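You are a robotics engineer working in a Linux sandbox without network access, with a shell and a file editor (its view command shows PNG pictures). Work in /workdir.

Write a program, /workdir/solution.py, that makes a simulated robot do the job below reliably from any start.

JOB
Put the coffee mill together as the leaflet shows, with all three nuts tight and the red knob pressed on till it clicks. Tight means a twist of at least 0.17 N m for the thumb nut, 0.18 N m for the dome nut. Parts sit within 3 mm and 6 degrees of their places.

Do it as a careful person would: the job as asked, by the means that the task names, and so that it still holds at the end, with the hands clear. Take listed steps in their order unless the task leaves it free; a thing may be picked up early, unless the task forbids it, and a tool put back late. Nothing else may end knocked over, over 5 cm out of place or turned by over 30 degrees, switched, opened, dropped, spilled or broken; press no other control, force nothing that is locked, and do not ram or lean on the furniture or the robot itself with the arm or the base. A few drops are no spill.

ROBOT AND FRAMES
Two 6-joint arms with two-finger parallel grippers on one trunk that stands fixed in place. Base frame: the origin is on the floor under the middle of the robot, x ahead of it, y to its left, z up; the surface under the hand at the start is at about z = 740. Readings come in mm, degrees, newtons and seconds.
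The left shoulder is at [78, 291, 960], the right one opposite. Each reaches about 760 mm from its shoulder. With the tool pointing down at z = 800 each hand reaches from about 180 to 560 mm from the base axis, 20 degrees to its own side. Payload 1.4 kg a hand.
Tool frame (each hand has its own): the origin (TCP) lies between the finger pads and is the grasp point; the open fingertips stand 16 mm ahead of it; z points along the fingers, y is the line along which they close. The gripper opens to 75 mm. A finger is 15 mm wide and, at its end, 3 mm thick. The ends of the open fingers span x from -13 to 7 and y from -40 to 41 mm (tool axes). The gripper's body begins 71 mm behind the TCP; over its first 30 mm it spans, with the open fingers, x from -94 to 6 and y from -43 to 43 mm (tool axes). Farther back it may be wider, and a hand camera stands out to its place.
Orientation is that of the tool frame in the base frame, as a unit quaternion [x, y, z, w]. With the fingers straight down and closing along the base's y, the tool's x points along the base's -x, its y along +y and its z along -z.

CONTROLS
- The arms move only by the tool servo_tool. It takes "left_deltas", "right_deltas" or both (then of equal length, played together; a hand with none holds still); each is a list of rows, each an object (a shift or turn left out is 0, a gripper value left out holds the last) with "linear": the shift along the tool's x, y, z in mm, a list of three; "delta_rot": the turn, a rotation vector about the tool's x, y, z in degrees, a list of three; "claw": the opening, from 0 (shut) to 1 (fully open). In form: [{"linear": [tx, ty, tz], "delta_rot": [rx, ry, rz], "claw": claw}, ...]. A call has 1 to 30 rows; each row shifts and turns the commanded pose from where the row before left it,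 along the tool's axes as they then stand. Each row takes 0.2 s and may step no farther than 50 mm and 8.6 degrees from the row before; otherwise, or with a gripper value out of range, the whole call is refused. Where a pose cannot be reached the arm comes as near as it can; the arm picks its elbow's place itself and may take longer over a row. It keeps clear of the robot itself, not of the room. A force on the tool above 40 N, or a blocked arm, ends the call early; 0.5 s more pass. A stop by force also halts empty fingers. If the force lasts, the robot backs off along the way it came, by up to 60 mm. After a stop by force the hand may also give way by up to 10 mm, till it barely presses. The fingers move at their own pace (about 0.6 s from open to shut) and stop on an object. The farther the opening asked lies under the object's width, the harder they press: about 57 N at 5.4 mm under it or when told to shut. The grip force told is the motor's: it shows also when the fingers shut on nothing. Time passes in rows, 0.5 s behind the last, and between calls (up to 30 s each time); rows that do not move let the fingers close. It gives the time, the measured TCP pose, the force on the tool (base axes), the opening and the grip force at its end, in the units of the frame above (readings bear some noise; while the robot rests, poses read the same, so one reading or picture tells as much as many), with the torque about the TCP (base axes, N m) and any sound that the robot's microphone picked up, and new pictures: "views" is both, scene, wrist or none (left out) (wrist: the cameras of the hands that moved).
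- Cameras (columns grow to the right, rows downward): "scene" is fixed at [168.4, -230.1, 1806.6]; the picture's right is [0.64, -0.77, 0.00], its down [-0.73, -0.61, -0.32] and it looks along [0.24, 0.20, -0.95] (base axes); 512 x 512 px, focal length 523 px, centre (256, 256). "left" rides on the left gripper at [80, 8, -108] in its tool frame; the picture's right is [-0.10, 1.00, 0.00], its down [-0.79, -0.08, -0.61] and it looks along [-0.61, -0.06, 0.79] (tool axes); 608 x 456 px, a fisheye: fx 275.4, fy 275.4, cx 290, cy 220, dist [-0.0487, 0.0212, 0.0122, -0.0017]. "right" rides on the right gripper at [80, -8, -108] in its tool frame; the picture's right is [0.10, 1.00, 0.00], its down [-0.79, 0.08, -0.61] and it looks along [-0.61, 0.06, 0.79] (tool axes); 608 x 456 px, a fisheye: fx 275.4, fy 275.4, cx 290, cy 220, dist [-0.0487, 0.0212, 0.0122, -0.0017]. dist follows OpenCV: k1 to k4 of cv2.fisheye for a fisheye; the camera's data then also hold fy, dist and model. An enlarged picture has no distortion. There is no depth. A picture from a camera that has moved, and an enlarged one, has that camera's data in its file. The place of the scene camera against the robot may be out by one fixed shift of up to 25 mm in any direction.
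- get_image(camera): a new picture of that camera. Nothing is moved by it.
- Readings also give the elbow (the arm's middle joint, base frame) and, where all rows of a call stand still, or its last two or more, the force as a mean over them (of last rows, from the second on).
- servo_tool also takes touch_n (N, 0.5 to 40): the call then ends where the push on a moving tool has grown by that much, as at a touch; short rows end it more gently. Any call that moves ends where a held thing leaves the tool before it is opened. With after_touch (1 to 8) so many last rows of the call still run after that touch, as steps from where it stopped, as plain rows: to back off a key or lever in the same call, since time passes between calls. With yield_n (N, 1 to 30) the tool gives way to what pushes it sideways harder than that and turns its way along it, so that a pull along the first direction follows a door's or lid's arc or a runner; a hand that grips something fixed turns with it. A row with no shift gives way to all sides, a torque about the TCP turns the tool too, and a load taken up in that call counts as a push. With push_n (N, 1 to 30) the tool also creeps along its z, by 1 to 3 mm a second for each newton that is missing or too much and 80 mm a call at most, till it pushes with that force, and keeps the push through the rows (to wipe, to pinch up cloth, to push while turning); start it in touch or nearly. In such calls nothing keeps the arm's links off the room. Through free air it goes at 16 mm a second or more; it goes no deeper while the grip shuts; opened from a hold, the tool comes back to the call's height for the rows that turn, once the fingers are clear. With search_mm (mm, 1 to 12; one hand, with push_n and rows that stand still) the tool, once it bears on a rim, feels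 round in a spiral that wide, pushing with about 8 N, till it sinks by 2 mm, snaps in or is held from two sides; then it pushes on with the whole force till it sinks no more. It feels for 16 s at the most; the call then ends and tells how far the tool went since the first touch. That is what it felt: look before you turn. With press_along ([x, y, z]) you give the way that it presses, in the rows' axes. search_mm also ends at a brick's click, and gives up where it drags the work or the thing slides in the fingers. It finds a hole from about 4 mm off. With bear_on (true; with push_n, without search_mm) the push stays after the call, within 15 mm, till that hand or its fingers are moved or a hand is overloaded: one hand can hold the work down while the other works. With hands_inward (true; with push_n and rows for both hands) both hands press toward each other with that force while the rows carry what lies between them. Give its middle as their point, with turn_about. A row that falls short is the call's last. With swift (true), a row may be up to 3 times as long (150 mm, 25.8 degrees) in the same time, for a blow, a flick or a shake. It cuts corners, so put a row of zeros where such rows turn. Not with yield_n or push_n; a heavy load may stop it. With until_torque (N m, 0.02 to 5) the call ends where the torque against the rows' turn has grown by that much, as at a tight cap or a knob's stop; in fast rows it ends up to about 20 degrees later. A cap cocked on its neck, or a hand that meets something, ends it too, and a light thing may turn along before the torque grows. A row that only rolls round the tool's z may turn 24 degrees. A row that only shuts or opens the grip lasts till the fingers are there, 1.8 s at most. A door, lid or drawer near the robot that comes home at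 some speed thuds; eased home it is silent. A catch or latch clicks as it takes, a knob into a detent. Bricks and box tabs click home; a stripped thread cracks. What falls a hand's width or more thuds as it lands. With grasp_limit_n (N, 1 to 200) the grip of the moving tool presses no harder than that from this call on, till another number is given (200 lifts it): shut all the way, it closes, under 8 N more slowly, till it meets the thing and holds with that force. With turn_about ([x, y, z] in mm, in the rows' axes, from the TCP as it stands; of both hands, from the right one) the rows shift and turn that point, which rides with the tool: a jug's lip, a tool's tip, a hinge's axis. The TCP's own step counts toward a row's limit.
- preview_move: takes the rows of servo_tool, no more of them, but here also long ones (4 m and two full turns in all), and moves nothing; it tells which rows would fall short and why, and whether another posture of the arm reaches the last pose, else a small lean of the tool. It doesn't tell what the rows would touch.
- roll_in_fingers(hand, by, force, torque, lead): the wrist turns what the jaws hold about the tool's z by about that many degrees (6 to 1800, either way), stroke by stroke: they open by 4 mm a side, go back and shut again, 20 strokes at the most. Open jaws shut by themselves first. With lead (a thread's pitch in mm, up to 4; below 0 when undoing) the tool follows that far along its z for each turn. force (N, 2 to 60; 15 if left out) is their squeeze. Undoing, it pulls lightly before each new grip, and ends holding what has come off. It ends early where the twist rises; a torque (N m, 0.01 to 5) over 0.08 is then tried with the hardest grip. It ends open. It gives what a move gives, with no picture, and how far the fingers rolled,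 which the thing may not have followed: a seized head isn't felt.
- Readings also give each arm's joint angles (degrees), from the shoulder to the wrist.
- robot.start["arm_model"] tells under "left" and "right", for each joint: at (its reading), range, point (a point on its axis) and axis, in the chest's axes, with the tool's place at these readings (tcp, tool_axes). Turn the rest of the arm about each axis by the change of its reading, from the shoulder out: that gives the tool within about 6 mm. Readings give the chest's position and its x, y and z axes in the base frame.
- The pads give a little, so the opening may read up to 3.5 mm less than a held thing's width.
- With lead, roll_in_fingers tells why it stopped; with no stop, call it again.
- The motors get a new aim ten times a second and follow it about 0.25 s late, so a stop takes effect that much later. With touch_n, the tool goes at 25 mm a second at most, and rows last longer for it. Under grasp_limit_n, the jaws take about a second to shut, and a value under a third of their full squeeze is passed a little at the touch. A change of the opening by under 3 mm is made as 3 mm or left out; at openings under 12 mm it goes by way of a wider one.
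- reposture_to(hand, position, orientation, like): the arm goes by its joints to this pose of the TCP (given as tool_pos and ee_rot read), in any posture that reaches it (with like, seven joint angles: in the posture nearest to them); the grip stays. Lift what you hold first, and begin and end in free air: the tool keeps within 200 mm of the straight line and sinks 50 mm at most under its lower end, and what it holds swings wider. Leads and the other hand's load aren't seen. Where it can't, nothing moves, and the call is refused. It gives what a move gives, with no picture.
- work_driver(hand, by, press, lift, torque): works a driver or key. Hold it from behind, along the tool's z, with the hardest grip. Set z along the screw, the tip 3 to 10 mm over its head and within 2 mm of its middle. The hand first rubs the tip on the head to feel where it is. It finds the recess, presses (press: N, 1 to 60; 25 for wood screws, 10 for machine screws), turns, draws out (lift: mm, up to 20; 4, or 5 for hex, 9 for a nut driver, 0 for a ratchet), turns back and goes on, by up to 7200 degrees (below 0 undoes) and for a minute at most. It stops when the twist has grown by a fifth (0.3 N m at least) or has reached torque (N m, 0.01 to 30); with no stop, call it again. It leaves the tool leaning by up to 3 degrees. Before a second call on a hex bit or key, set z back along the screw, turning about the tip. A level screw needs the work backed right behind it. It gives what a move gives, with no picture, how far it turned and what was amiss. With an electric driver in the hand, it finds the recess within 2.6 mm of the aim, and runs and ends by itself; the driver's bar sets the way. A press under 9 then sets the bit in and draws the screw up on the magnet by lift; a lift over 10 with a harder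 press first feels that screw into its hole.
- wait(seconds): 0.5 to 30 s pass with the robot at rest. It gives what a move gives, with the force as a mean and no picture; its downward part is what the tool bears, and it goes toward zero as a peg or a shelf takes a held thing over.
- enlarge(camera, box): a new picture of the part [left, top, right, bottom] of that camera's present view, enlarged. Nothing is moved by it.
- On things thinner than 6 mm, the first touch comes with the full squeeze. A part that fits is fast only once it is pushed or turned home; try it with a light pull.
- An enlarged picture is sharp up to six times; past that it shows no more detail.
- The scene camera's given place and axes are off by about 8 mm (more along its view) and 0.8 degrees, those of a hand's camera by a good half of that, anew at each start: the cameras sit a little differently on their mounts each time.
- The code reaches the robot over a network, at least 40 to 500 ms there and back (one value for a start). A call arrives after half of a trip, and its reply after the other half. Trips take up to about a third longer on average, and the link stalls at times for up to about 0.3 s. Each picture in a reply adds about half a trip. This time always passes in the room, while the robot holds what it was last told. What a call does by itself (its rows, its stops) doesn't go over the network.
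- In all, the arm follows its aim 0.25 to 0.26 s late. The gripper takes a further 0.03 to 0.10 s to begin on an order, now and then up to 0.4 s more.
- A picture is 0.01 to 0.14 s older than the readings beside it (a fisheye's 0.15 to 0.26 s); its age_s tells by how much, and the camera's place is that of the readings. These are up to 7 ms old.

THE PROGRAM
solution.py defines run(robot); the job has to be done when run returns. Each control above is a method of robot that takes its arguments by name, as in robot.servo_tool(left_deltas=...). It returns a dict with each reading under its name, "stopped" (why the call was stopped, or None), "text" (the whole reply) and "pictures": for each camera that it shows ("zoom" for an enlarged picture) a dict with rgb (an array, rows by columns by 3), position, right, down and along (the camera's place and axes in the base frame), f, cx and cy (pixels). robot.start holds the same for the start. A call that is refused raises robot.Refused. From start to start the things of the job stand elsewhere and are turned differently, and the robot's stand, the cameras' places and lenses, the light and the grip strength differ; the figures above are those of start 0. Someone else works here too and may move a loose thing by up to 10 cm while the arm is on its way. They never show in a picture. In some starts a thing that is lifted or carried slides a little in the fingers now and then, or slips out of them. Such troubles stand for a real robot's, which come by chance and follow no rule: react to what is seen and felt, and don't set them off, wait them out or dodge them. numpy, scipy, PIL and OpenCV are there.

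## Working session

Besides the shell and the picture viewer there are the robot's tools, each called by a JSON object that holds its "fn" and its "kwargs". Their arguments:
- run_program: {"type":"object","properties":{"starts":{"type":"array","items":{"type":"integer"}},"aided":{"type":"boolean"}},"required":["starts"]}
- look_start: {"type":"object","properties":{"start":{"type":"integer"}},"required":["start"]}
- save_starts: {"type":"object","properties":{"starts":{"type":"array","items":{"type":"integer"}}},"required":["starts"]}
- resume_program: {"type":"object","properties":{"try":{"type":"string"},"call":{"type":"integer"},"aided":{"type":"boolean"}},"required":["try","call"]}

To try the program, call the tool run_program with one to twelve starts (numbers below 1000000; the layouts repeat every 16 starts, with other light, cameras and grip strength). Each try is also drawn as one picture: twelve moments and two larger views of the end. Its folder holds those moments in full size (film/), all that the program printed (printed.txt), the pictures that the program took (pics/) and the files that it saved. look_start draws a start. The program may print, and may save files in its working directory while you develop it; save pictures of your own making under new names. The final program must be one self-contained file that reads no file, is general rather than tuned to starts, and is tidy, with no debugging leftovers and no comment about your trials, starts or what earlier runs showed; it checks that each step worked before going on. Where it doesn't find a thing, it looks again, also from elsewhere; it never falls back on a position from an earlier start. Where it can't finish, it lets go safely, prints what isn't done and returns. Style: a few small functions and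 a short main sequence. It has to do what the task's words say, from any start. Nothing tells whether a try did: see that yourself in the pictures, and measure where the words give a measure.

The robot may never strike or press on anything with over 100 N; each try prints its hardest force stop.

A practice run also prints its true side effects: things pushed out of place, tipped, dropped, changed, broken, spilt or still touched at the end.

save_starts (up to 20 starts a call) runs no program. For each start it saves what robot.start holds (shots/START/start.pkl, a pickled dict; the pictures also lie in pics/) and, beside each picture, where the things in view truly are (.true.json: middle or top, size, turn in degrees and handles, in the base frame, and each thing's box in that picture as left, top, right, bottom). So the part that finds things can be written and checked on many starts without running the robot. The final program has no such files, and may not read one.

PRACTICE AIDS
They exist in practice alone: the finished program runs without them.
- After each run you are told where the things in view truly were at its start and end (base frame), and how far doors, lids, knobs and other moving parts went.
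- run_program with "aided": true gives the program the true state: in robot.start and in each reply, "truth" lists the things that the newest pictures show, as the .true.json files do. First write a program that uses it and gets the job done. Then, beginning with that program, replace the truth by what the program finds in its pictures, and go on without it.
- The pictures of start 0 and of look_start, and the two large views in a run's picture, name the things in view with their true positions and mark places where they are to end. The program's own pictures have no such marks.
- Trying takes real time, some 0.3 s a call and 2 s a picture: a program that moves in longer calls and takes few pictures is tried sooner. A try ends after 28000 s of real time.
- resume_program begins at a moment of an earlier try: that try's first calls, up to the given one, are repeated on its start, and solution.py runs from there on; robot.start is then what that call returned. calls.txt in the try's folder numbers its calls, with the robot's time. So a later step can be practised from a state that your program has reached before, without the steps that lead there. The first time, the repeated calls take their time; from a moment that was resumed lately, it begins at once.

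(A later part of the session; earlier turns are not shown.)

View /workdir/dev/leaf.png

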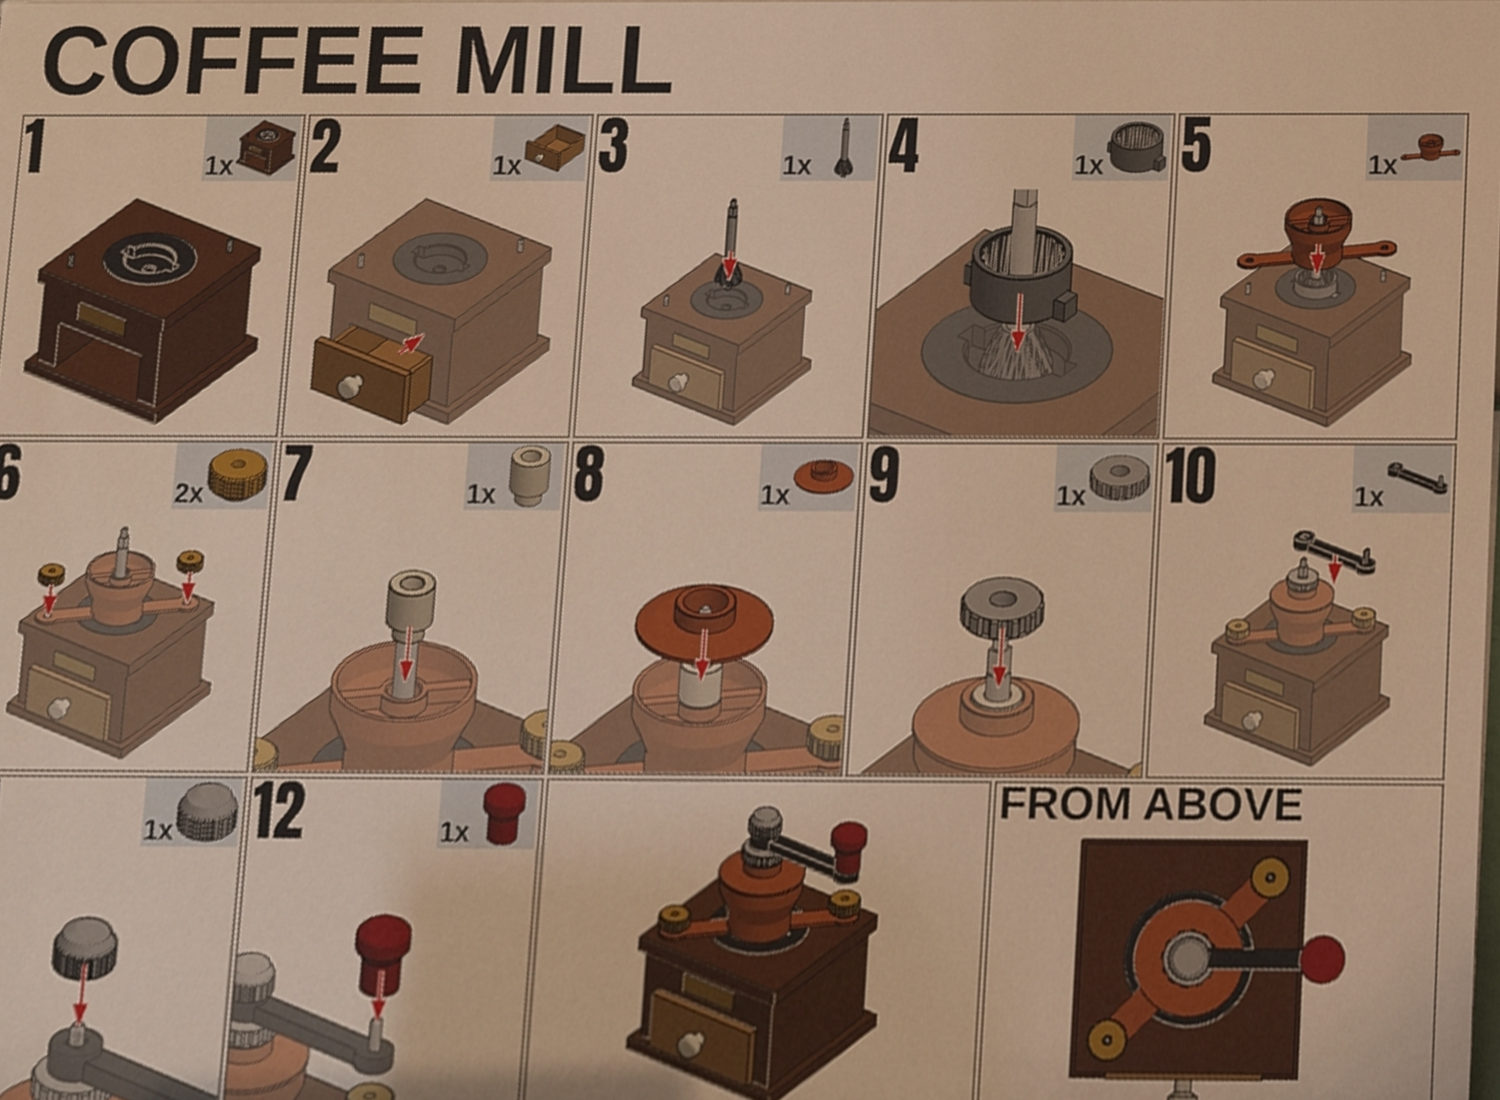

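View /workdir/dev/parts.png

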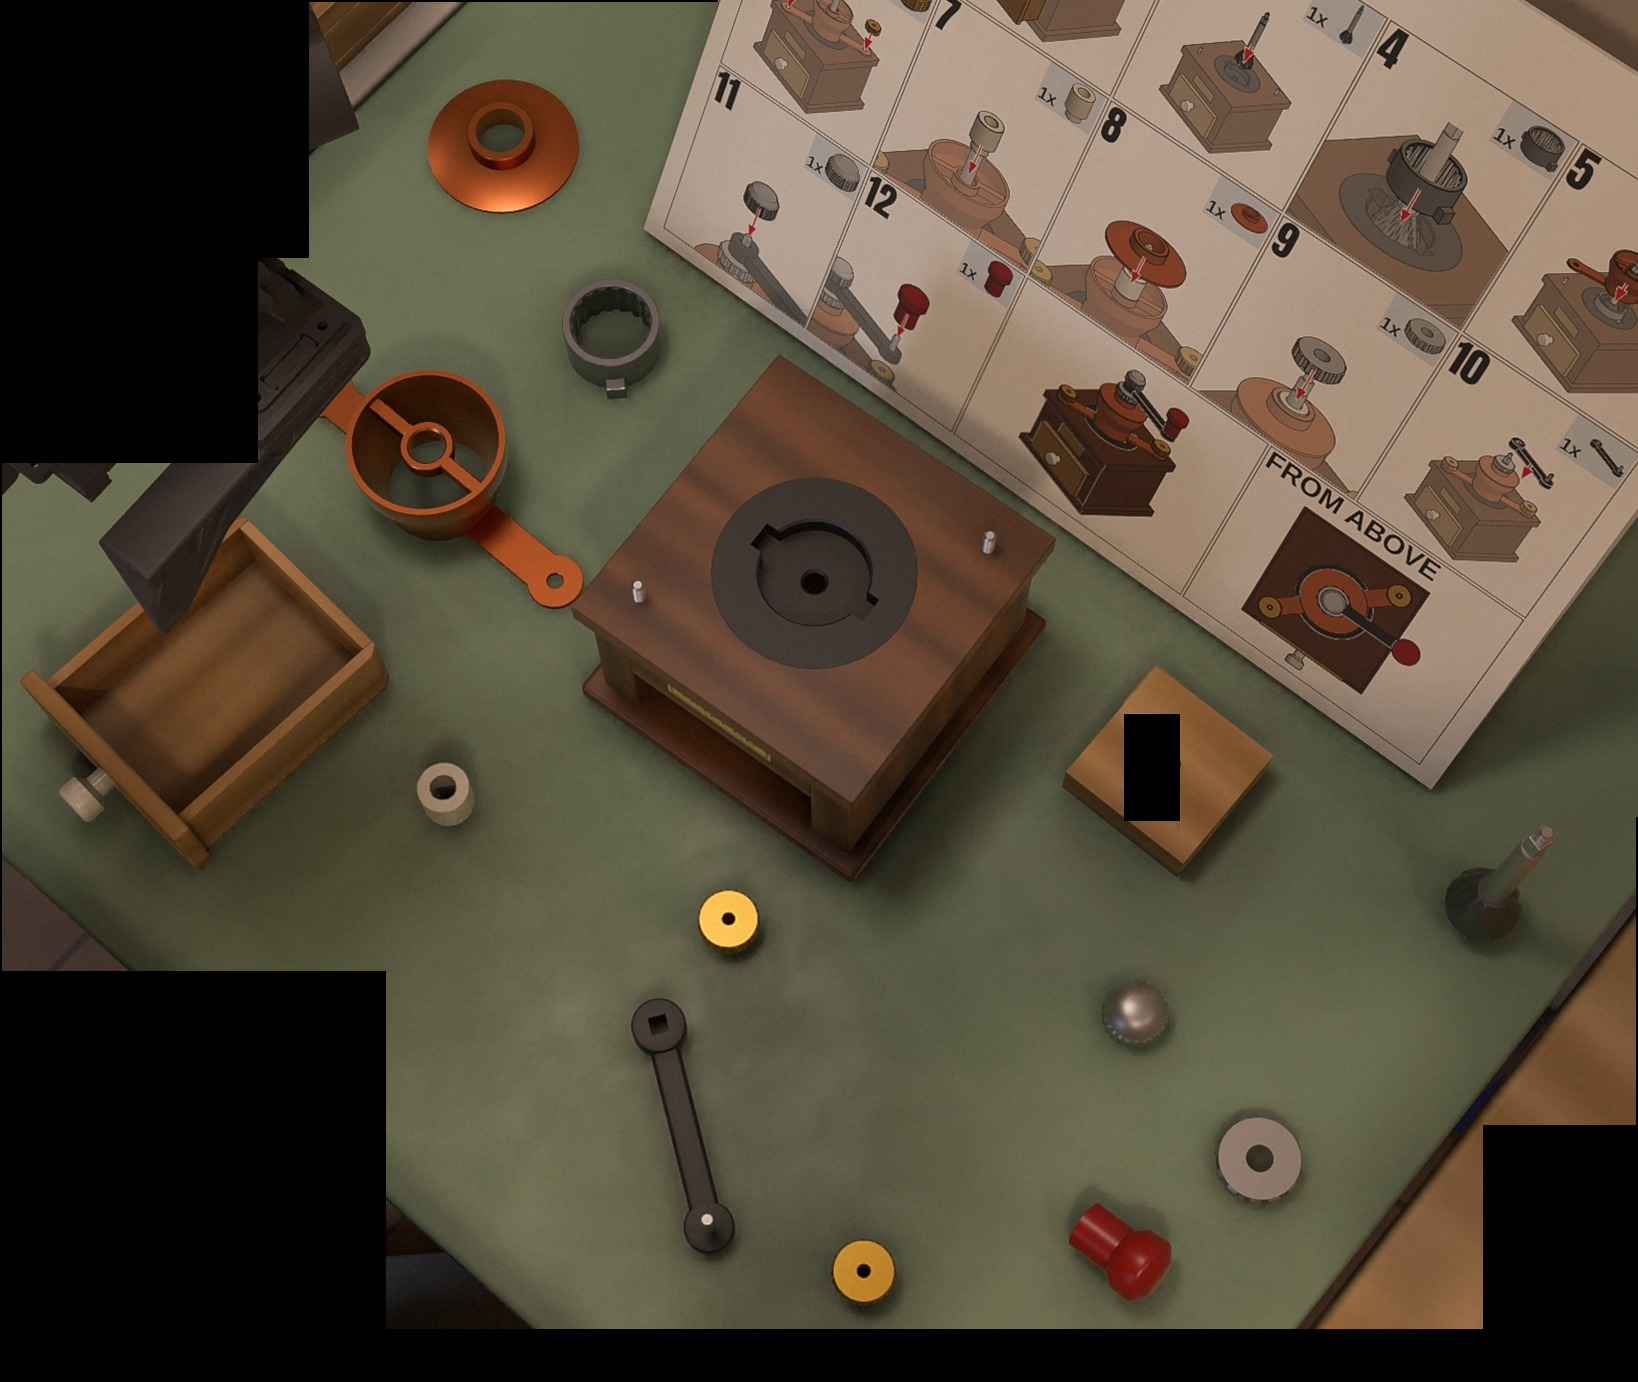

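```bash
cd /workdir; cat > dev/sheet.py <<'EOF'
import cv2, json, numpy as np, pickle
ims=[]
for s in range(16):
    st=pickle.load(open(f'shots/{s}/start.pkl','rb'))
    im=st['pictures']['scene']['rgb'][:,:,::-1].copy()
    cv2.putText(im,str(s),(10,30),0,1,(0,255,255),2)
    ims.append(im)
    p=st['pictures']['scene']
    print(s,p['position'],p['along'],p['f'], st['left_tool_pos'], st['right_tool_pos'], st['chest position'], st['pictures']['left']['f'],st['pictures']['left']['cx'],st['pictures']['left']['dist'])
for k in range(2):
    g=ims[k*8:k*8+8]
    cv2.imwrite(f'dev/sheet{k}.png',np.vstack([np.hstack(g[:4]),np.hstack(g[4:])]))
T={}
for s in range(16):
    seen={}
    for c in ('scene','left','right'):
        for t in json.load(open(f'shots/{s}/pics/000_{c}.true.json'))['things']:
            seen[(t['name'],tuple(t['centre']))]=t
    for t in seen.values(): T.setdefault(t['name'],[]).append((s,t))
for n,l in T.items():
    if len(l)<14: 
        print(n,len(l));continue
    print(n, {tuple(t['size']) for s,t in l}, {t['tilt'] for s,t in l})
    print('   ',' '.join(f"{s}:({t['centre'][0]:.0f},{t['centre'][1]:.0f},{t['centre'][2]:.0f}|{t['yaw']:.0f})" for s,t in l))
EOF
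python3 dev/sheet.py
```

```text
0 [ 168.4 -230.1 1806.6] [ 0.242   0.2034 -0.9487] 523.4 [288.0, 167.0, 1001.5] [267.1, -455.6, 998.9] [0.0, 0.1, 960.0] 275.4 290.0 [-0.0487  0.0212  0.0122 -0.0017]
1 [ 147.1 -148.9 1728.5] [ 0.2819  0.2999 -0.9114] 584.9 [317.3, 236.2, 1002.6] [264.2, -69.5, 1002.3] [0.1, -0.1, 959.9] 275.4 290.0 [-0.0487  0.0212  0.0122 -0.0017]
2 [  10.3  756.1 1101.4] [ 0.4829 -0.8351 -0.2633] 703.4 [290.6, 163.1, 1029.1] [262.3, -76.6, 1001.6] [-0.1, -0.0, 960.0] 275.4 290.0 [-0.0487  0.0212  0.0122 -0.0017]
3 [  69.3 -352.9 2035.3] [ 0.3018  0.1818 -0.9359] 703.4 [265.8, 68.7, 1001.9] [294.6, -261.2, 1002.5] [0.1, 0.1, 960.0] 275.4 290.0 [-0.0487  0.0212  0.0122 -0.0017]
4 [-167.3 -924.8 1508.3] [ 0.5141  0.6745 -0.5298] 703.4 [255.6, 91.4, 1003.1] [305.3, -131.8, 1003.1] [0.1, -0.1, 959.9] 275.4 290.0 [-0.0487  0.0212  0.0122 -0.0017]
5 [-216.8 1261.2 1412. ] [ 0.3612 -0.8763 -0.3187] 703.4 [272.7, 21.9, 1003.1] [318.4, -278.8, 1001.2] [-0.0, -0.1, 960.1] 275.4 290.0 [-0.0487  0.0212  0.0122 -0.0017]
6 [ 195.   590.4 1477. ] [ 0.2782 -0.5652 -0.7766] 609.3 [261.9, 81.1, 1003.2] [303.7, -137.0, 1003.2] [-0.0, -0.1, 959.9] 275.4 290.0 [-0.0487  0.0212  0.0122 -0.0017]
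7 [-112.6 -930.  1531.6] [ 0.3791  0.738  -0.5582] 703.4 [288.5, 164.1, 1001.6] [305.0, -139.1, 1003.0] [-0.0, -0.1, 960.1] 275.4 290.0 [-0.0487  0.0212  0.0122 -0.0017]
8 [ 146.4 -335.6 1727.2] [ 0.3187  0.2789 -0.9059] 597.4 [263.8, 60.7, 1004.2] [233.5, -487.4, 1001.3] [0.1, -0.0, 960.1] 275.4 290.0 [-0.0487  0.0212  0.0122 -0.0017]
9 [ 159.9 -151.1 1769.8] [ 0.3415  0.1829 -0.9219] 645.1 [292.4, 156.9, 1002.4] [278.1, -439.6, 999.5] [-0.0, -0.0, 959.9] 275.4 290.0 [-0.0487  0.0212  0.0122 -0.0017]
10 [  95.1  845.1 1663.9] [ 0.3585 -0.6526 -0.6675] 703.4 [289.7, 170.8, 1001.0] [264.3, -76.1, 1001.6] [0.1, 0.1, 960.1] 275.4 290.0 [-0.0487  0.0212  0.0122 -0.0017]
11 [  -67.5 -1053.6  1395.1] [ 0.3387  0.8373 -0.4293] 703.4 [267.4, 58.1, 1004.1] [325.9, -225.6, 1002.3] [-0.1, -0.0, 960.1] 275.4 290.0 [-0.0487  0.0212  0.0122 -0.0017]
12 [ -91.1 -768.3 1110.7] [ 0.5203  0.801  -0.2961] 563.6 [258.9, 91.8, 1003.5] [300.8, -153.9, 1005.6] [0.0, -0.1, 960.0] 275.4 290.0 [-0.0487  0.0212  0.0122 -0.0017]
13 [ 135.3  738.2 1277.1] [ 0.3467 -0.7816 -0.5185] 564.5 [300.9, 149.8, 1004.7] [286.6, -430.2, 1001.0] [0.0, -0.1, 960.1] 275.4 290.0 [-0.0487  0.0212  0.0122 -0.0017]
14 [  58.8 -284.6 1770.1] [ 0.317   0.2711 -0.9088] 499.3 [307.7, 131.7, 1002.7] [267.9, -455.3, 1025.1] [-0.1, -0.0, 959.9] 275.4 290.0 [-0.0487  0.0212  0.0122 -0.0017]
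15 [  109.1 -1027.3  1597.6] [ 0.3283  0.767  -0.5512] 703.4 [282.4, 178.2, 1001.2] [303.6, -140.4, 1001.3] [0.0, 0.1, 959.9] 275.4 290.0 [-0.0487  0.0212  0.0122 -0.0017]
mill case {(140.0, 140.0, 112.0)} {0}
    0:(481,15,796|-86) 1:(319,115,796|-81) 2:(454,24,796|-83) 3:(429,-110,796|166) 4:(441,-83,796|-73) 5:(449,-107,796|-90) 6:(330,90,796|-104) 7:(362,-4,796|-83) 8:(410,-67,796|-178) 9:(489,29,796|-104) 10:(504,22,796|-86) 11:(312,-55,796|-2) 12:(494,-24,796|101) 13:(459,81,796|-5) 14:(375,30,796|161) 15:(533,-31,796|-83)
grounds drawer {(96.0, 132.0, 46.0)} {0}
    0:(298,193,763|-95) 1:(330,313,763|-96) 2:(259,181,763|-85) 3:(307,57,763|-74) 4:(300,134,763|-82) 5:(274,49,763|96) 6:(328,274,763|-69) 7:(218,207,763|-46) 8:(270,101,763|170) 9:(319,175,763|-92) 10:(342,199,763|-13) 11:(219,157,763|-90) 12:(365,191,763|-84) 13:(330,326,763|-86) 14:(267,231,763|-113) 15:(349,95,763|-74)
burr spindle {(31.0, 31.0, 113.0)} {0}
    0:(571,-260,797|163) 1:(548,118,797|72) 2:(220,-63,797|-16) 3:(402,-350,797|99) 4:(242,-172,797|173) 5:(221,-324,797|163) 6:(503,-231,797|32) 7:(471,-28,797|-85) 8:(502,-331,797|-7) 9:(338,75,797|-40) 10:(295,63,797|-116) 11:(457,22,797|16) 12:(270,-146,797|61) 13:(298,-210,797|109) 14:(243,-154,797|-36) 15:(438,-294,797|-137)
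ring burr {(52.0, 41.0, 22.0)} {0}
    0:(537,178,751|45) 1:(544,227,751|-1) 2:(489,172,751|156) 3:(532,29,751|173) 4:(547,68,751|-7) 5:(315,-61,751|21) 6:(408,-60,751|-93) 7:(451,162,751|-25) 8:(487,92,751|-74) 9:(547,176,751|2) 10:(661,309,751|17) 11:(453,130,751|-56) 12:(320,-23,751|-126) 13:(512,231,751|135) 14:(493,201,751|179) 15:(392,262,751|-166)
copper hopper {(158.0, 64.0, 46.0)} {0}
    0:(438,191,763|-91) 1:(464,206,763|-92) 2:(398,248,763|-92) 3:(440,92,763|-90) 4:(455,124,763|-94) 5:(412,80,763|-90) 6:(472,231,763|-85) 7:(363,225,763|-92) 8:(408,123,763|-89) 9:(445,225,763|-83) 10:(469,247,763|-94) 11:(370,146,763|-86) 12:(516,192,763|-91) 13:(502,321,763|174) 14:(405,244,763|-97) 15:(524,194,763|-79)
bearing bush {(20.0, 20.0, 27.0)} {0}
    0:(335,89,754|27) 1:(454,-114,754|99) 2:(269,-99,754|-97) 3:(556,-421,754|-152) 4:(479,-245,754|3) 5:(504,-388,754|-1) 6:(558,168,754|85) 7:(561,-240,754|-24) 8:(357,-183,754|55) 9:(470,-230,754|179) 10:(354,-157,754|145) 11:(463,-240,754|31) 12:(538,-283,754|-39) 13:(451,-92,754|68) 14:(496,62,754|-177) 15:(511,-142,754|-25)
hopper lid {(66.0, 66.0, 14.0)} {0}
    0:(579,283,747|-160) 1:(583,348,747|-89) 2:(488,255,747|-88) 3:(530,108,747|-77) 4:(573,190,747|-93) 5:(504,137,747|-100) 6:(504,74,747|141) 7:(466,295,747|-90) 8:(576,189,747|10) 9:(633,294,747|-158) 10:(576,288,747|-85) 11:(473,220,747|-90) 12:(652,253,747|31) 13:(289,104,747|76) 14:(607,291,747|-99) 15:(632,245,747|94)
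notched collar {(33.0, 33.0, 9.0)} {0}
    0:(433,-254,744|5) 1:(546,-205,744|73) 2:(279,-246,744|-56) 3:(553,-161,744|-60) 4:(526,-307,744|-116) 5:(217,-142,744|-129) 6:(471,-142,744|8) 7:(232,-106,744|176) 8:(623,-340,744|-58) 9:(336,9,744|-45) 10:(286,-33,744|-3) 11:(273,-181,744|-144) 12:(328,-298,744|-168) 13:(460,-207,744|-128) 14:(497,-25,744|176) 15:(720,-299,744|-92)
mill crank {(103.0, 21.0, 26.0)} {0}
    0:(297,-73,753|-125) 1:(320,-211,753|-143) 2:(319,-8,753|81) 3:(323,-282,753|65) 4:(367,-329,753|2) 5:(314,-249,753|165) 6:(284,-114,753|-110) 7:(194,-225,753|-171) 8:(257,-294,753|-78) 9:(364,-139,753|-100) 10:(398,-98,753|3) 11:(262,-266,753|174) 12:(413,-358,753|-125) 13:(284,-62,753|-86) 14:(195,15,753|81) 15:(489,-236,753|0)
thumb nut {(24.0, 24.0, 14.0)} {0}
    0:(298,-164,747|-45) 0:(371,-33,747|15) 1:(476,11,747|-40) 1:(397,-158,747|-83) 2:(381,-122,747|22) 2:(342,-221,747|-153) 3:(516,-371,747|-35) 3:(265,-177,747|158) 4:(403,-208,747|43) 5:(462,-355,747|67) 5:(308,-316,747|89) 6:(398,-168,747|122) 6:(467,-46,747|175) 7:(270,-158,747|80) 7:(366,-135,747|-108) 8:(375,-328,747|-21) 8:(273,-33,747|17) 9:(453,-107,747|1) 9:(513,-225,747|-153) 10:(547,-240,747|-157) 10:(283,-122,747|121) 11:(505,-295,747|-136) 11:(464,-59,747|148) 12:(378,-189,747|154) 12:(513,-238,747|99) 13:(340,26,747|9) 13:(370,-160,747|-26) 14:(304,-247,747|82) 14:(385,-250,747|-13) 15:(349,-203,747|-117) 15:(346,-7,747|162)
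dome nut {(25.0, 25.0, 18.0)} {0}
    0:(448,-181,749|-124) 1:(357,-80,749|-8) 2:(229,-168,749|111) 3:(312,-50,749|-86) 4:(271,-272,749|118) 5:(408,-330,749|4) 6:(531,-172,749|138) 7:(422,-227,749|143) 8:(318,-332,749|69) 9:(606,-234,749|48) 10:(599,-237,749|-19) 11:(186,-145,749|91) 12:(248,-79,749|-143) 13:(393,-35,749|-113) 14:(595,-269,749|-135) 15:(400,-121,749|159)
crank knob {(28.0, 28.0, 36.0)} {78}
    0:(369,-235,753|91) 1:(484,-215,753|119) 2:(522,-268,753|50) 3:(428,-247,753|-22) 4:(634,-348,753|48) 5:(400,-412,753|31) 6:(426,-238,753|-101) 7:(286,-230,753|135) 8:(263,-195,753|-69) 9:(285,-115,753|-136) 10:(495,-239,753|2) 11:(326,-176,753|90) 12:(456,-264,753|-173) 13:(427,-151,753|-165) 14:(496,-234,753|-116) 15:(366,-66,753|-49)
seal stand 4
dark bar {(244.0, 16.0, 16.0)} {0}
    0:(302,485,748|-90) 0:(252,485,748|-90) 1:(302,535,748|-90) 1:(252,535,748|-90) 2:(252,485,748|-90) 3:(252,335,748|-90) 3:(302,335,748|-90) 4:(252,385,748|-90) 4:(302,385,748|-90) 5:(252,335,748|-90) 8:(252,385,748|-90) 8:(202,385,748|-90) 9:(302,485,748|-90) 9:(252,485,748|-90) 10:(302,485,748|-90) 10:(252,485,748|-90) 12:(252,435,748|-90) 12:(302,435,748|-90) 15:(302,435,748|-90) 15:(352,435,748|-90)
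spindle rest {(60.0, 60.0, 20.0)} {0}
    1:(535,-78,750|90) 2:(485,-128,750|90) 3:(535,-278,750|90) 4:(535,-228,750|90) 5:(485,-278,750|90) 6:(535,-78,750|90) 7:(435,-128,750|90) 8:(485,-228,750|90) 10:(535,-128,750|90) 11:(435,-178,750|90) 12:(535,-178,750|90) 13:(535,-78,750|90) 14:(485,-128,750|90) 15:(585,-178,750|90)
coffee mill leaflet 6
linen tray 1
scrap tray 1
```

View /workdir/dev/sheet0.png

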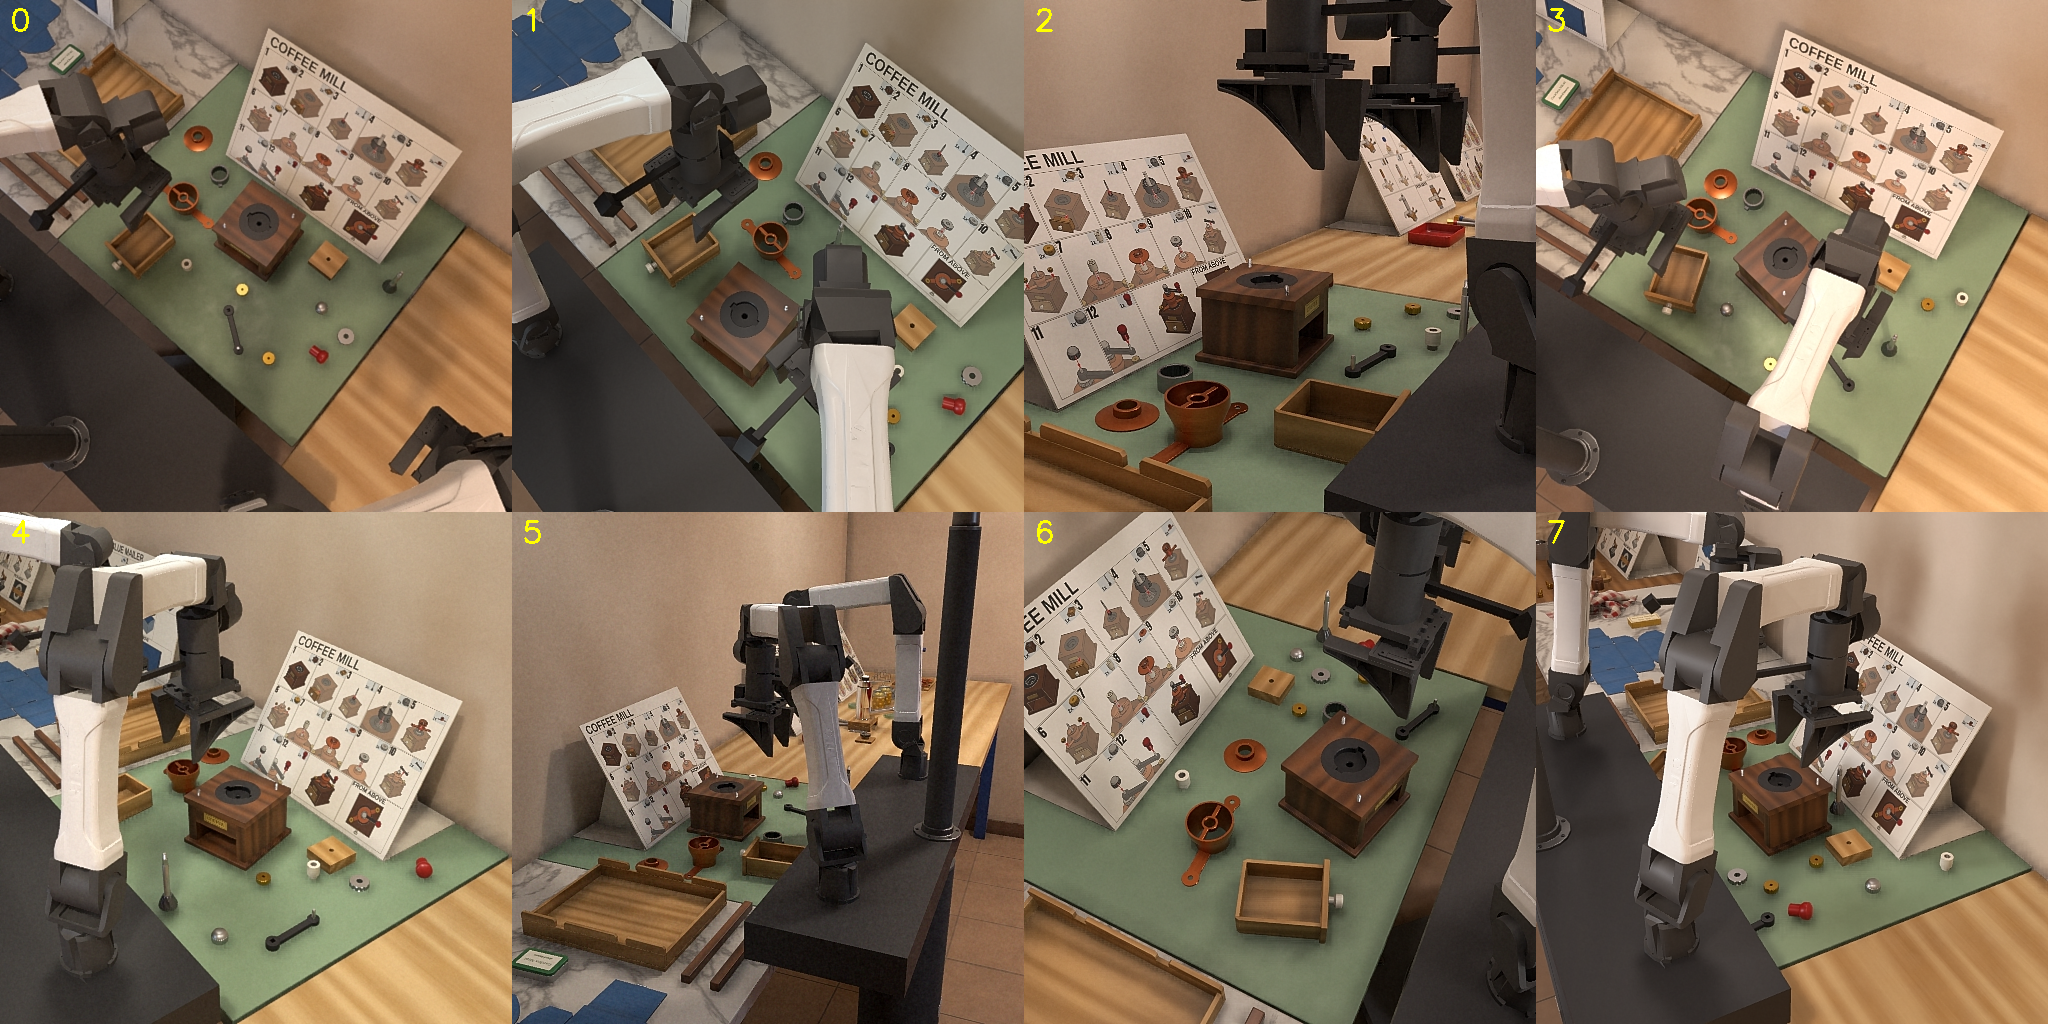

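View /workdir/dev/sheet1.png

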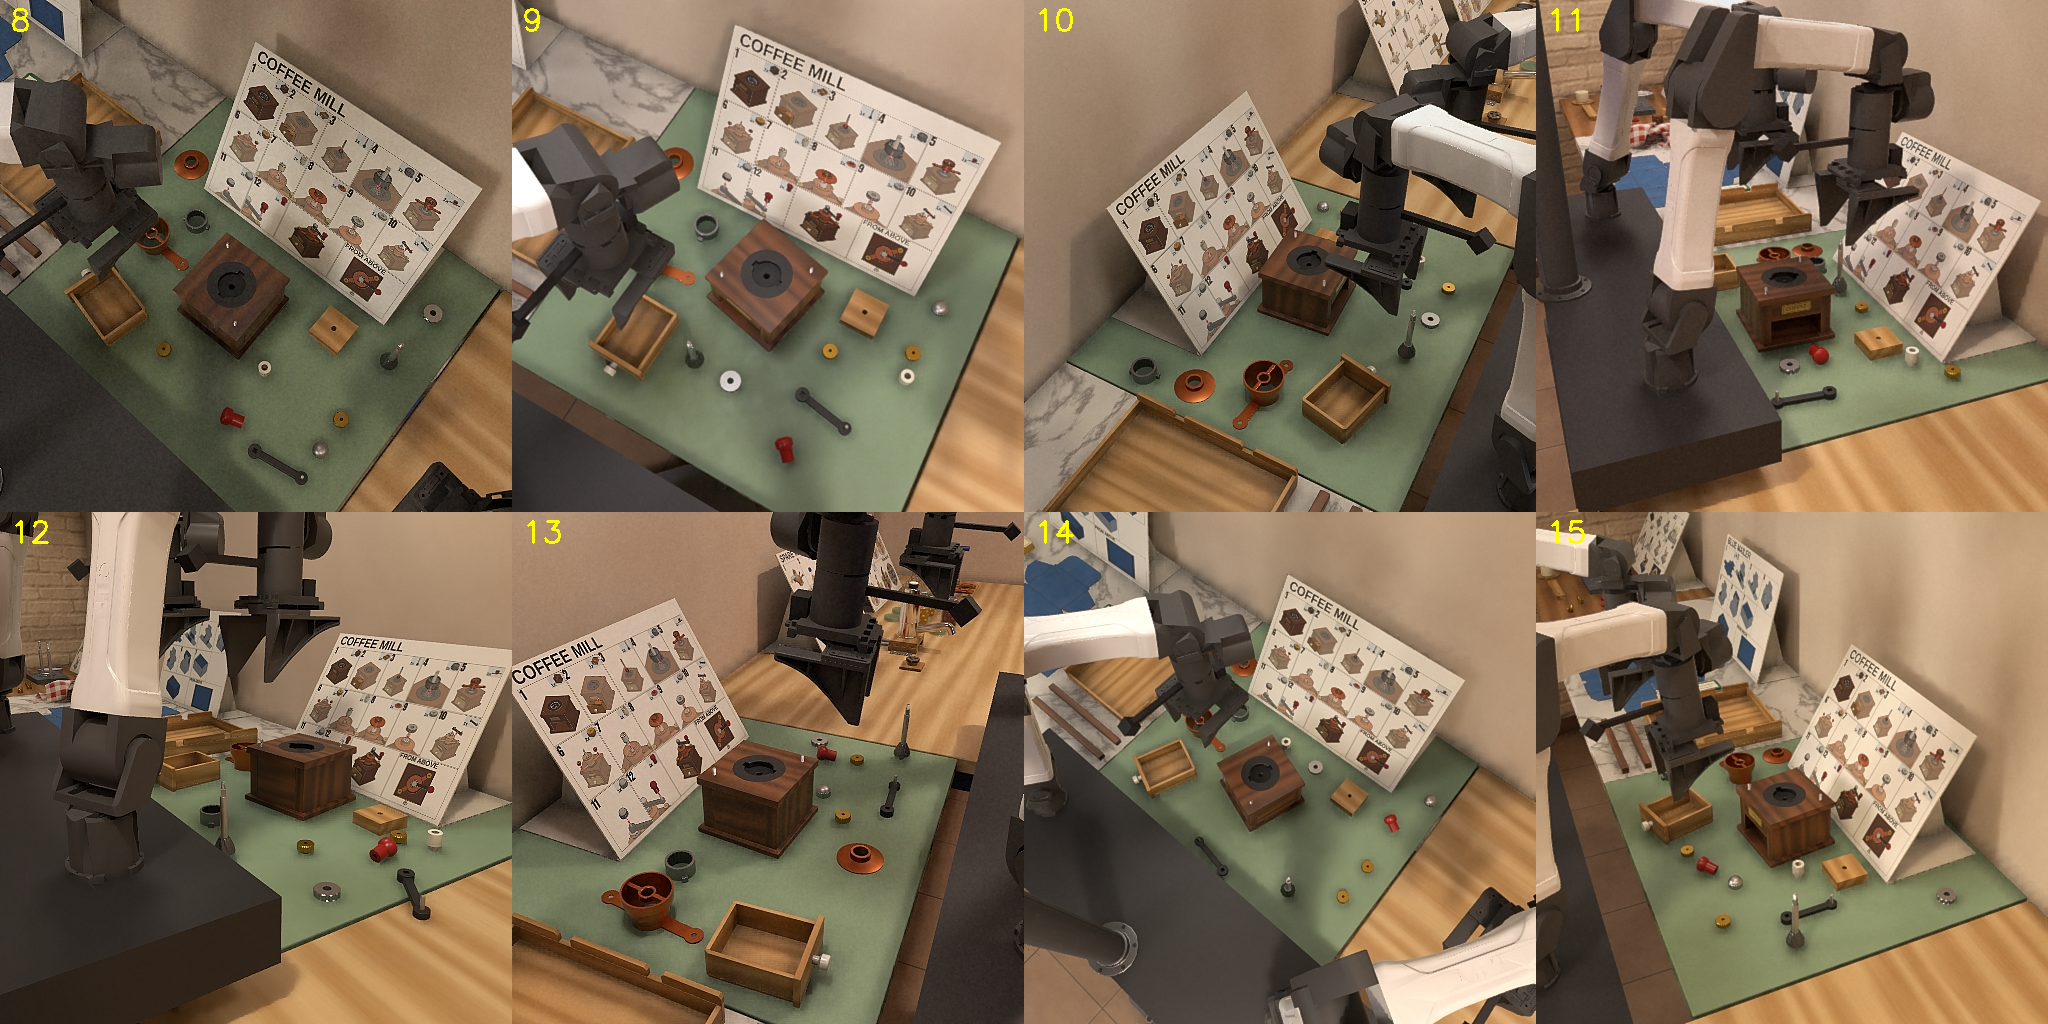

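```bash
cd /workdir
cat > dev/kin.py <<'EOF'
import numpy as np, pickle
from scipy.spatial.transform import Rotation as Rot
def load(s): return pickle.load(open(f'/workdir/shots/{s}/start.pkl','rb'))
def zero_model(m):
    at=np.array(m['at']); P=np.array(m['point'],float); A=np.array(m['axis'],float)
    T=np.eye(4); T[:3,:3]=np.array(m['tool_axes']).T; T[:3,3]=m['tcp']
    idx=[0,1,3,4,5,6]; ref=np.array([0,0,0,90,90,90,0.])
    P=P.copy();A=A.copy()
    for i in idx:
        R=Rot.from_rotvec(A[i]/np.linalg.norm(A[i])*np.radians(ref[i]-at[i])).as_matrix()
        for k in range(i+1,7):
            P[k]=P[i]+R@(P[k]-P[i]); A[k]=R@A[k]
        T[:3,3]=P[i]+R@(T[:3,3]-P[i]); T[:3,:3]=R@T[:3,:3]
    return P,A,T
if __name__=='__main__':
    np.set_printoptions(precision=3,suppress=True)
    for s in (0,3):
      for h in ('left','right'):
        P,A,T=zero_model(load(s)['arm_model'][h]); print(s,h); print(np.c_[P,A]); print(T)
EOF
python3 dev/kin.py
cat > solution.py <<'EOF'
import numpy as np, pickle, os, time
from scipy.spatial.transform import Rotation as Rot
np.set_printoptions(precision=2,suppress=True,linewidth=200)
def pose(r,h):
    T=np.eye(4); T[:3,:3]=Rot.from_quat(r[h+'_ee_rot']).as_matrix(); T[:3,3]=r[h+'_tool_pos']; return T
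def run(robot):
    print(os.getcwd(), os.cpu_count())
    def show(tag,r,h='left'):
        T=pose(r,h)
        print(tag,'t',r['clock'],T[:3,3],Rot.from_matrix(T[:3,:3]@np.diag([-1,1,-1])).as_rotvec(degrees=True),r[h+'_contact_force'],r[h+'_ft_torque'],r[h+'_joint angles'],r['stopped'])
    show('start',robot.start)
    z={'linear':[0,0,0]}
    for i in range(2):
        r=robot.servo_tool(left_deltas=[z]*2); show('zero',r)
    print(r['text'])
    r=robot.servo_tool(left_deltas=[{'linear':[0,0,20]}]*4); show('down80',r)
    for i in range(2):
        r=robot.servo_tool(left_deltas=[z]*2); show('zero',r)
    for i in range(8):
        r=robot.servo_tool(left_deltas=[{'linear':[1,0,0]}]); show('x+1',r)
    for i in range(8):
        r=robot.servo_tool(left_deltas=[{'linear':[-1,0,0]}]); show('x-1',r)
    for i in range(8):
        r=robot.servo_tool(left_deltas=[{'linear':[0,1,0]}]); show('y+1',r)
    for i in range(8):
        r=robot.servo_tool(left_deltas=[{'linear':[0,-1,0]}]); show('y-1',r)
    for i in range(8):
        r=robot.servo_tool(left_deltas=[{'linear':[0,0,-1]}]); show('z-1',r)
    for i in range(8):
        r=robot.servo_tool(left_deltas=[{'linear':[0,0,1]}]); show('z+1',r)
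    r=robot.wait(seconds=3); show('wait',r)
    p=robot.preview_move(left_deltas=[{'linear':[-300,0,0]}]); print(p)
    r=robot.get_image(camera='left'); print({k:v for k,v in r['pictures']['left'].items() if k!='rgb'}); print(r.keys())
    for b in ([240,170,340,270],[150,150,450,450],[400,100,500,200],[200,150,400,250]):
        r=robot.enlarge(camera='left',box=b); print(r['pictures']['zoom']['rgb'].shape,{k:v for k,v in r['pictures']['zoom'].items() if k!='rgb'},r['text'])
    r=robot.servo_tool(left_deltas=[{'claw':0}],views='wrist'); show('shut',r); print(r['text'])
    r=robot.enlarge(camera='left',box=[240,150,340,250])
EOF
```

```text
0 left
[[ 60.    300.    -40.9     0.      0.     -1.   ]
 [ 79.992 299.994   0.     -0.      1.      0.   ]
 [ 79.992 299.994   0.      0.      0.      0.   ]
 [ 80.022 300.024 263.958  -0.      1.     -0.   ]
 [324.97  299.978 324.007  -0.      1.     -0.   ]
 [364.499 300.013 250.034   1.      0.      0.   ]
 [325.024 299.962 214.703  -0.      0.      1.   ]]
[[ -1.      0.      0.    281.047]
 [  0.      1.     -0.    299.977]
 [ -0.     -0.     -1.     83.657]
 [  0.      0.      0.      1.   ]]
0 right
[[  60.    -300.     -40.9      0.       0.       1.   ]
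 [  80.014 -299.954    0.      -0.       1.       0.   ]
 [  80.014 -299.954    0.       0.       0.       0.   ]
 [  79.975 -300.03   263.979   -0.       1.      -0.   ]
 [ 324.977 -300.013  324.051   -0.       1.      -0.   ]
 [ 364.487 -300.01   250.057   -1.      -0.      -0.   ]
 [ 325.034 -300.015  214.748    0.      -0.      -1.   ]]
[[  -1.       0.       0.     281.014]
 [   0.       1.      -0.    -300.014]
 [  -0.       0.      -1.      83.745]
 [   0.       0.       0.       1.   ]]
3 left
[[ 60.    300.    -40.9     0.      0.     -1.   ]
 [ 80.021 299.969   0.     -0.      1.      0.   ]
 [ 80.021 299.969   0.      0.      0.      0.   ]
 [ 80.044 299.953 263.973  -0.      1.      0.   ]
 [325.044 299.944 323.996  -0.      1.      0.   ]
 [364.556 300.017 250.014   1.      0.     -0.   ]
 [325.029 300.033 214.675   0.     -0.      1.   ]]
[[ -1.      0.     -0.    280.941]
 [  0.      1.      0.    300.066]
 [  0.     -0.     -1.     83.733]
 [  0.      0.      0.      1.   ]]
3 right
[[  60.    -300.     -40.9      0.       0.       1.   ]
 [  79.983 -299.998    0.       0.       1.       0.   ]
 [  79.983 -299.998    0.       0.       0.       0.   ]
 [  79.991 -299.993  263.974    0.       1.      -0.   ]
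 [ 324.973 -299.952  323.955    0.       1.       0.   ]
 [ 364.491 -299.993  249.934   -1.       0.       0.   ]
 [ 325.042 -300.013  214.654    0.      -0.      -1.   ]]
[[  -1.       0.       0.     280.995]
 [   0.       1.      -0.    -299.999]
 [   0.      -0.      -1.      83.635]
 [   0.       0.       0.       1.   ]]
```

{"fn": "run_program", "kwargs": {"starts": [0]}}

```text
start 0: the program ran to its end; ended at 48 s after 62 calls; force stops 0; side effects: none; picture: runs/003_start0/film.png
truly, at the start (base frame, mm): mill case middle [481.0, 15.0, 796.0], turned -86.0 degrees; grounds drawer middle [298.0, 193.0, 763.0], turned -95.0 degrees; burr spindle middle [571.0, -260.0, 797.0], turned 163.0 degrees; ring burr middle [537.0, 178.0, 751.0], turned 45.0 degrees; copper hopper middle [438.0, 191.0, 763.0], turned -91.0 degrees; bearing bush middle [335.0, 89.0, 754.0], turned 27.0 degrees; hopper lid middle [579.0, 283.0, 747.0], turned -160.0 degrees; notched collar middle [433.0, -254.0, 744.0], turned 5.0 degrees; mill crank middle [297.0, -73.0, 753.0], turned -125.0 degrees; thumb nut middle [298.0, -164.0, 747.0], turned -45.0 degrees; thumb nut middle [371.0, -33.0, 747.0], turned 15.0 degrees; dome nut middle [448.0, -181.0, 749.0], turned -124.0 degrees; crank knob middle [369.0, -235.0, 753.0], turned 91.0 degrees; seal stand middle [379.0, -760.0, 749.0], turned 90.0 degrees; dark bar middle [302.0, 485.0, 748.0], turned -90.0 degrees; dark bar middle [252.0, 485.0, 748.0], turned -90.0 degrees
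truly, at the end (base frame, mm): mill case middle [481.0, 15.0, 796.0], turned -86.0 degrees; grounds drawer middle [298.0, 193.0, 763.0], turned -95.0 degrees; burr spindle middle [571.0, -260.0, 797.0], turned 163.0 degrees; ring burr middle [537.0, 178.0, 751.0], turned 45.0 degrees; copper hopper middle [438.0, 191.0, 763.0], turned -91.0 degrees; bearing bush middle [335.0, 89.0, 754.0], turned 27.0 degrees; hopper lid middle [579.0, 283.0, 747.0], turned -160.0 degrees; notched collar middle [433.0, -254.0, 744.0], turned 5.0 degrees; mill crank middle [297.0, -73.0, 753.0], turned -125.0 degrees; thumb nut middle [298.0, -164.0, 747.0], turned -45.0 degrees; thumb nut middle [371.0, -33.0, 747.0], turned 15.0 degrees; dome nut middle [448.0, -181.0, 749.0], turned -124.0 degrees; crank knob middle [369.0, -235.0, 753.0], turned 91.0 degrees; dark bar middle [302.0, 485.0, 748.0], turned -90.0 degrees; dark bar middle [252.0, 485.0, 748.0], turned -90.0 degrees; seal stand middle [379.0, -760.0, 749.0], turned 90.0 degrees
urned by [0.0, -30.0, 0.0] degrees about the base axes)', 'pictures': {}}
{'position': array([ 208.8,  178.7, 1032.9]), 'right': array([ 0.11,  0.99, -0.01]), 'down': array([ 0.79, -0.08,  0.61]), 'along': array([ 0.61, -0.08, -0.79]), 'f': 275.4, 'cx': 290.0, 'cy': 220.0, 'fy': 275.4, 'dist': array([-0.05,  0.02,  0.01, -0.  ]), 'model': 'fisheye', 'age_s': 0.187}
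dict_keys(['stopped', 'text', 'taken', 'pictures'])
(608, 608, 3) {'position': array([ 208.8,  178.7, 1032.9]), 'right': array([ 0.11,  0.99, -0.01]), 'down': array([ 0.79, -0.08,  0.61]), 'along': array([ 0.61, -0.08, -0.79]), 'f': 1630.4, 'cx': 303.8, 'cy': 303.8, 'age_s': 0.163} 5.92 times; it has an f, cx and cy of its own
(608, 608, 3) {'position': array([ 208.8,  178.7, 1032.9]), 'right': array([ 0.11,  0.99, -0.01]), 'down': array([ 0.79, -0.08,  0.61]), 'along': array([ 0.61, -0.08, -0.79]), 'f': 345.7, 'cx': 276.7, 'cy': 117.9, 'age_s': 0.183} 1.26 times; it has an f, cx and cy of its own
(608, 608, 3) {'position': array([ 208.8,  178.7, 1032.9]), 'right': array([ 0.11,  0.99, -0.01]), 'down': array([ 0.79, -0.08,  0.61]), 'along': array([ 0.61, -0.08, -0.79]), 'f': 922.6, 'cx': -393.7, 'cy': 625.6, 'age_s': 0.169} 3.35 times; it has an f, cx and cy of its own
(608, 608, 3) {'position': array([ 208.8,  178.7, 1032.9]), 'right': array([ 0.11,  0.99, -0.01]), 'down': array([ 0.79, -0.08,  0.61]), 'along': array([ 0.61, -0.08, -0.79]), 'f': 772.0, 'cx': 270.1, 'cy': 366.3, 'age_s': 0.189} 2.80 times; it has an f, cx and cy of its own
shut t 48.2 [287.7 167.6 924.7] [-0.8  -0.11 -0.69] [0.9, 0.1, 1.4] [0.0, 0.08, -0.02] [25.7, 7.7, 0.0, 109.0, 62.9, 89.3, 25.0] None
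clock: 48.2
left_tool_pos: [287.7, 167.6, 924.7]
left_ee_rot: [0.006, 1.0, -0.007, 0.001]
left_contact_force: [0.9, 0.1, 1.4]
left_mean force: [1.17, 0.67, 1.51]
left_ft_torque: [0.0, 0.08, -0.02]
left_grip_width: 0.0
left_finger_force: 40.5
left_joint angles: [25.7, 7.7, 0.0, 109.0, 62.9, 89.3, 25.0]
left_elbow: [109.9, 275.9, 1222.0]
right_tool_pos: [267.1, -455.6, 998.9]
right_ee_rot: [0.004, 1.0, -0.005, -0.003]
right_contact_force: [-0.2, 0.2, 0.5]
right_mean force: [0.13, 0.02, 0.21]
right_ft_torque: [0.01, -0.01, -0.04]
right_grip_width: 75.0
right_finger_force: 0.1
right_joint angles: [-31.4, 5.2, 0.0, 94.9, 79.9, 90.7, -30.9]
right_elbow: [96.9, -323.2, 1223.1]
left joints allow a turn about the tool's z of: [150.0, -90.0]
chest position: [0.0, 0.1, 960.0]
chest axes: [[1.0, 0.0, 0.0], [0.0, 1.0, 0.0], [0.0, 0.0, 1.0]]
```

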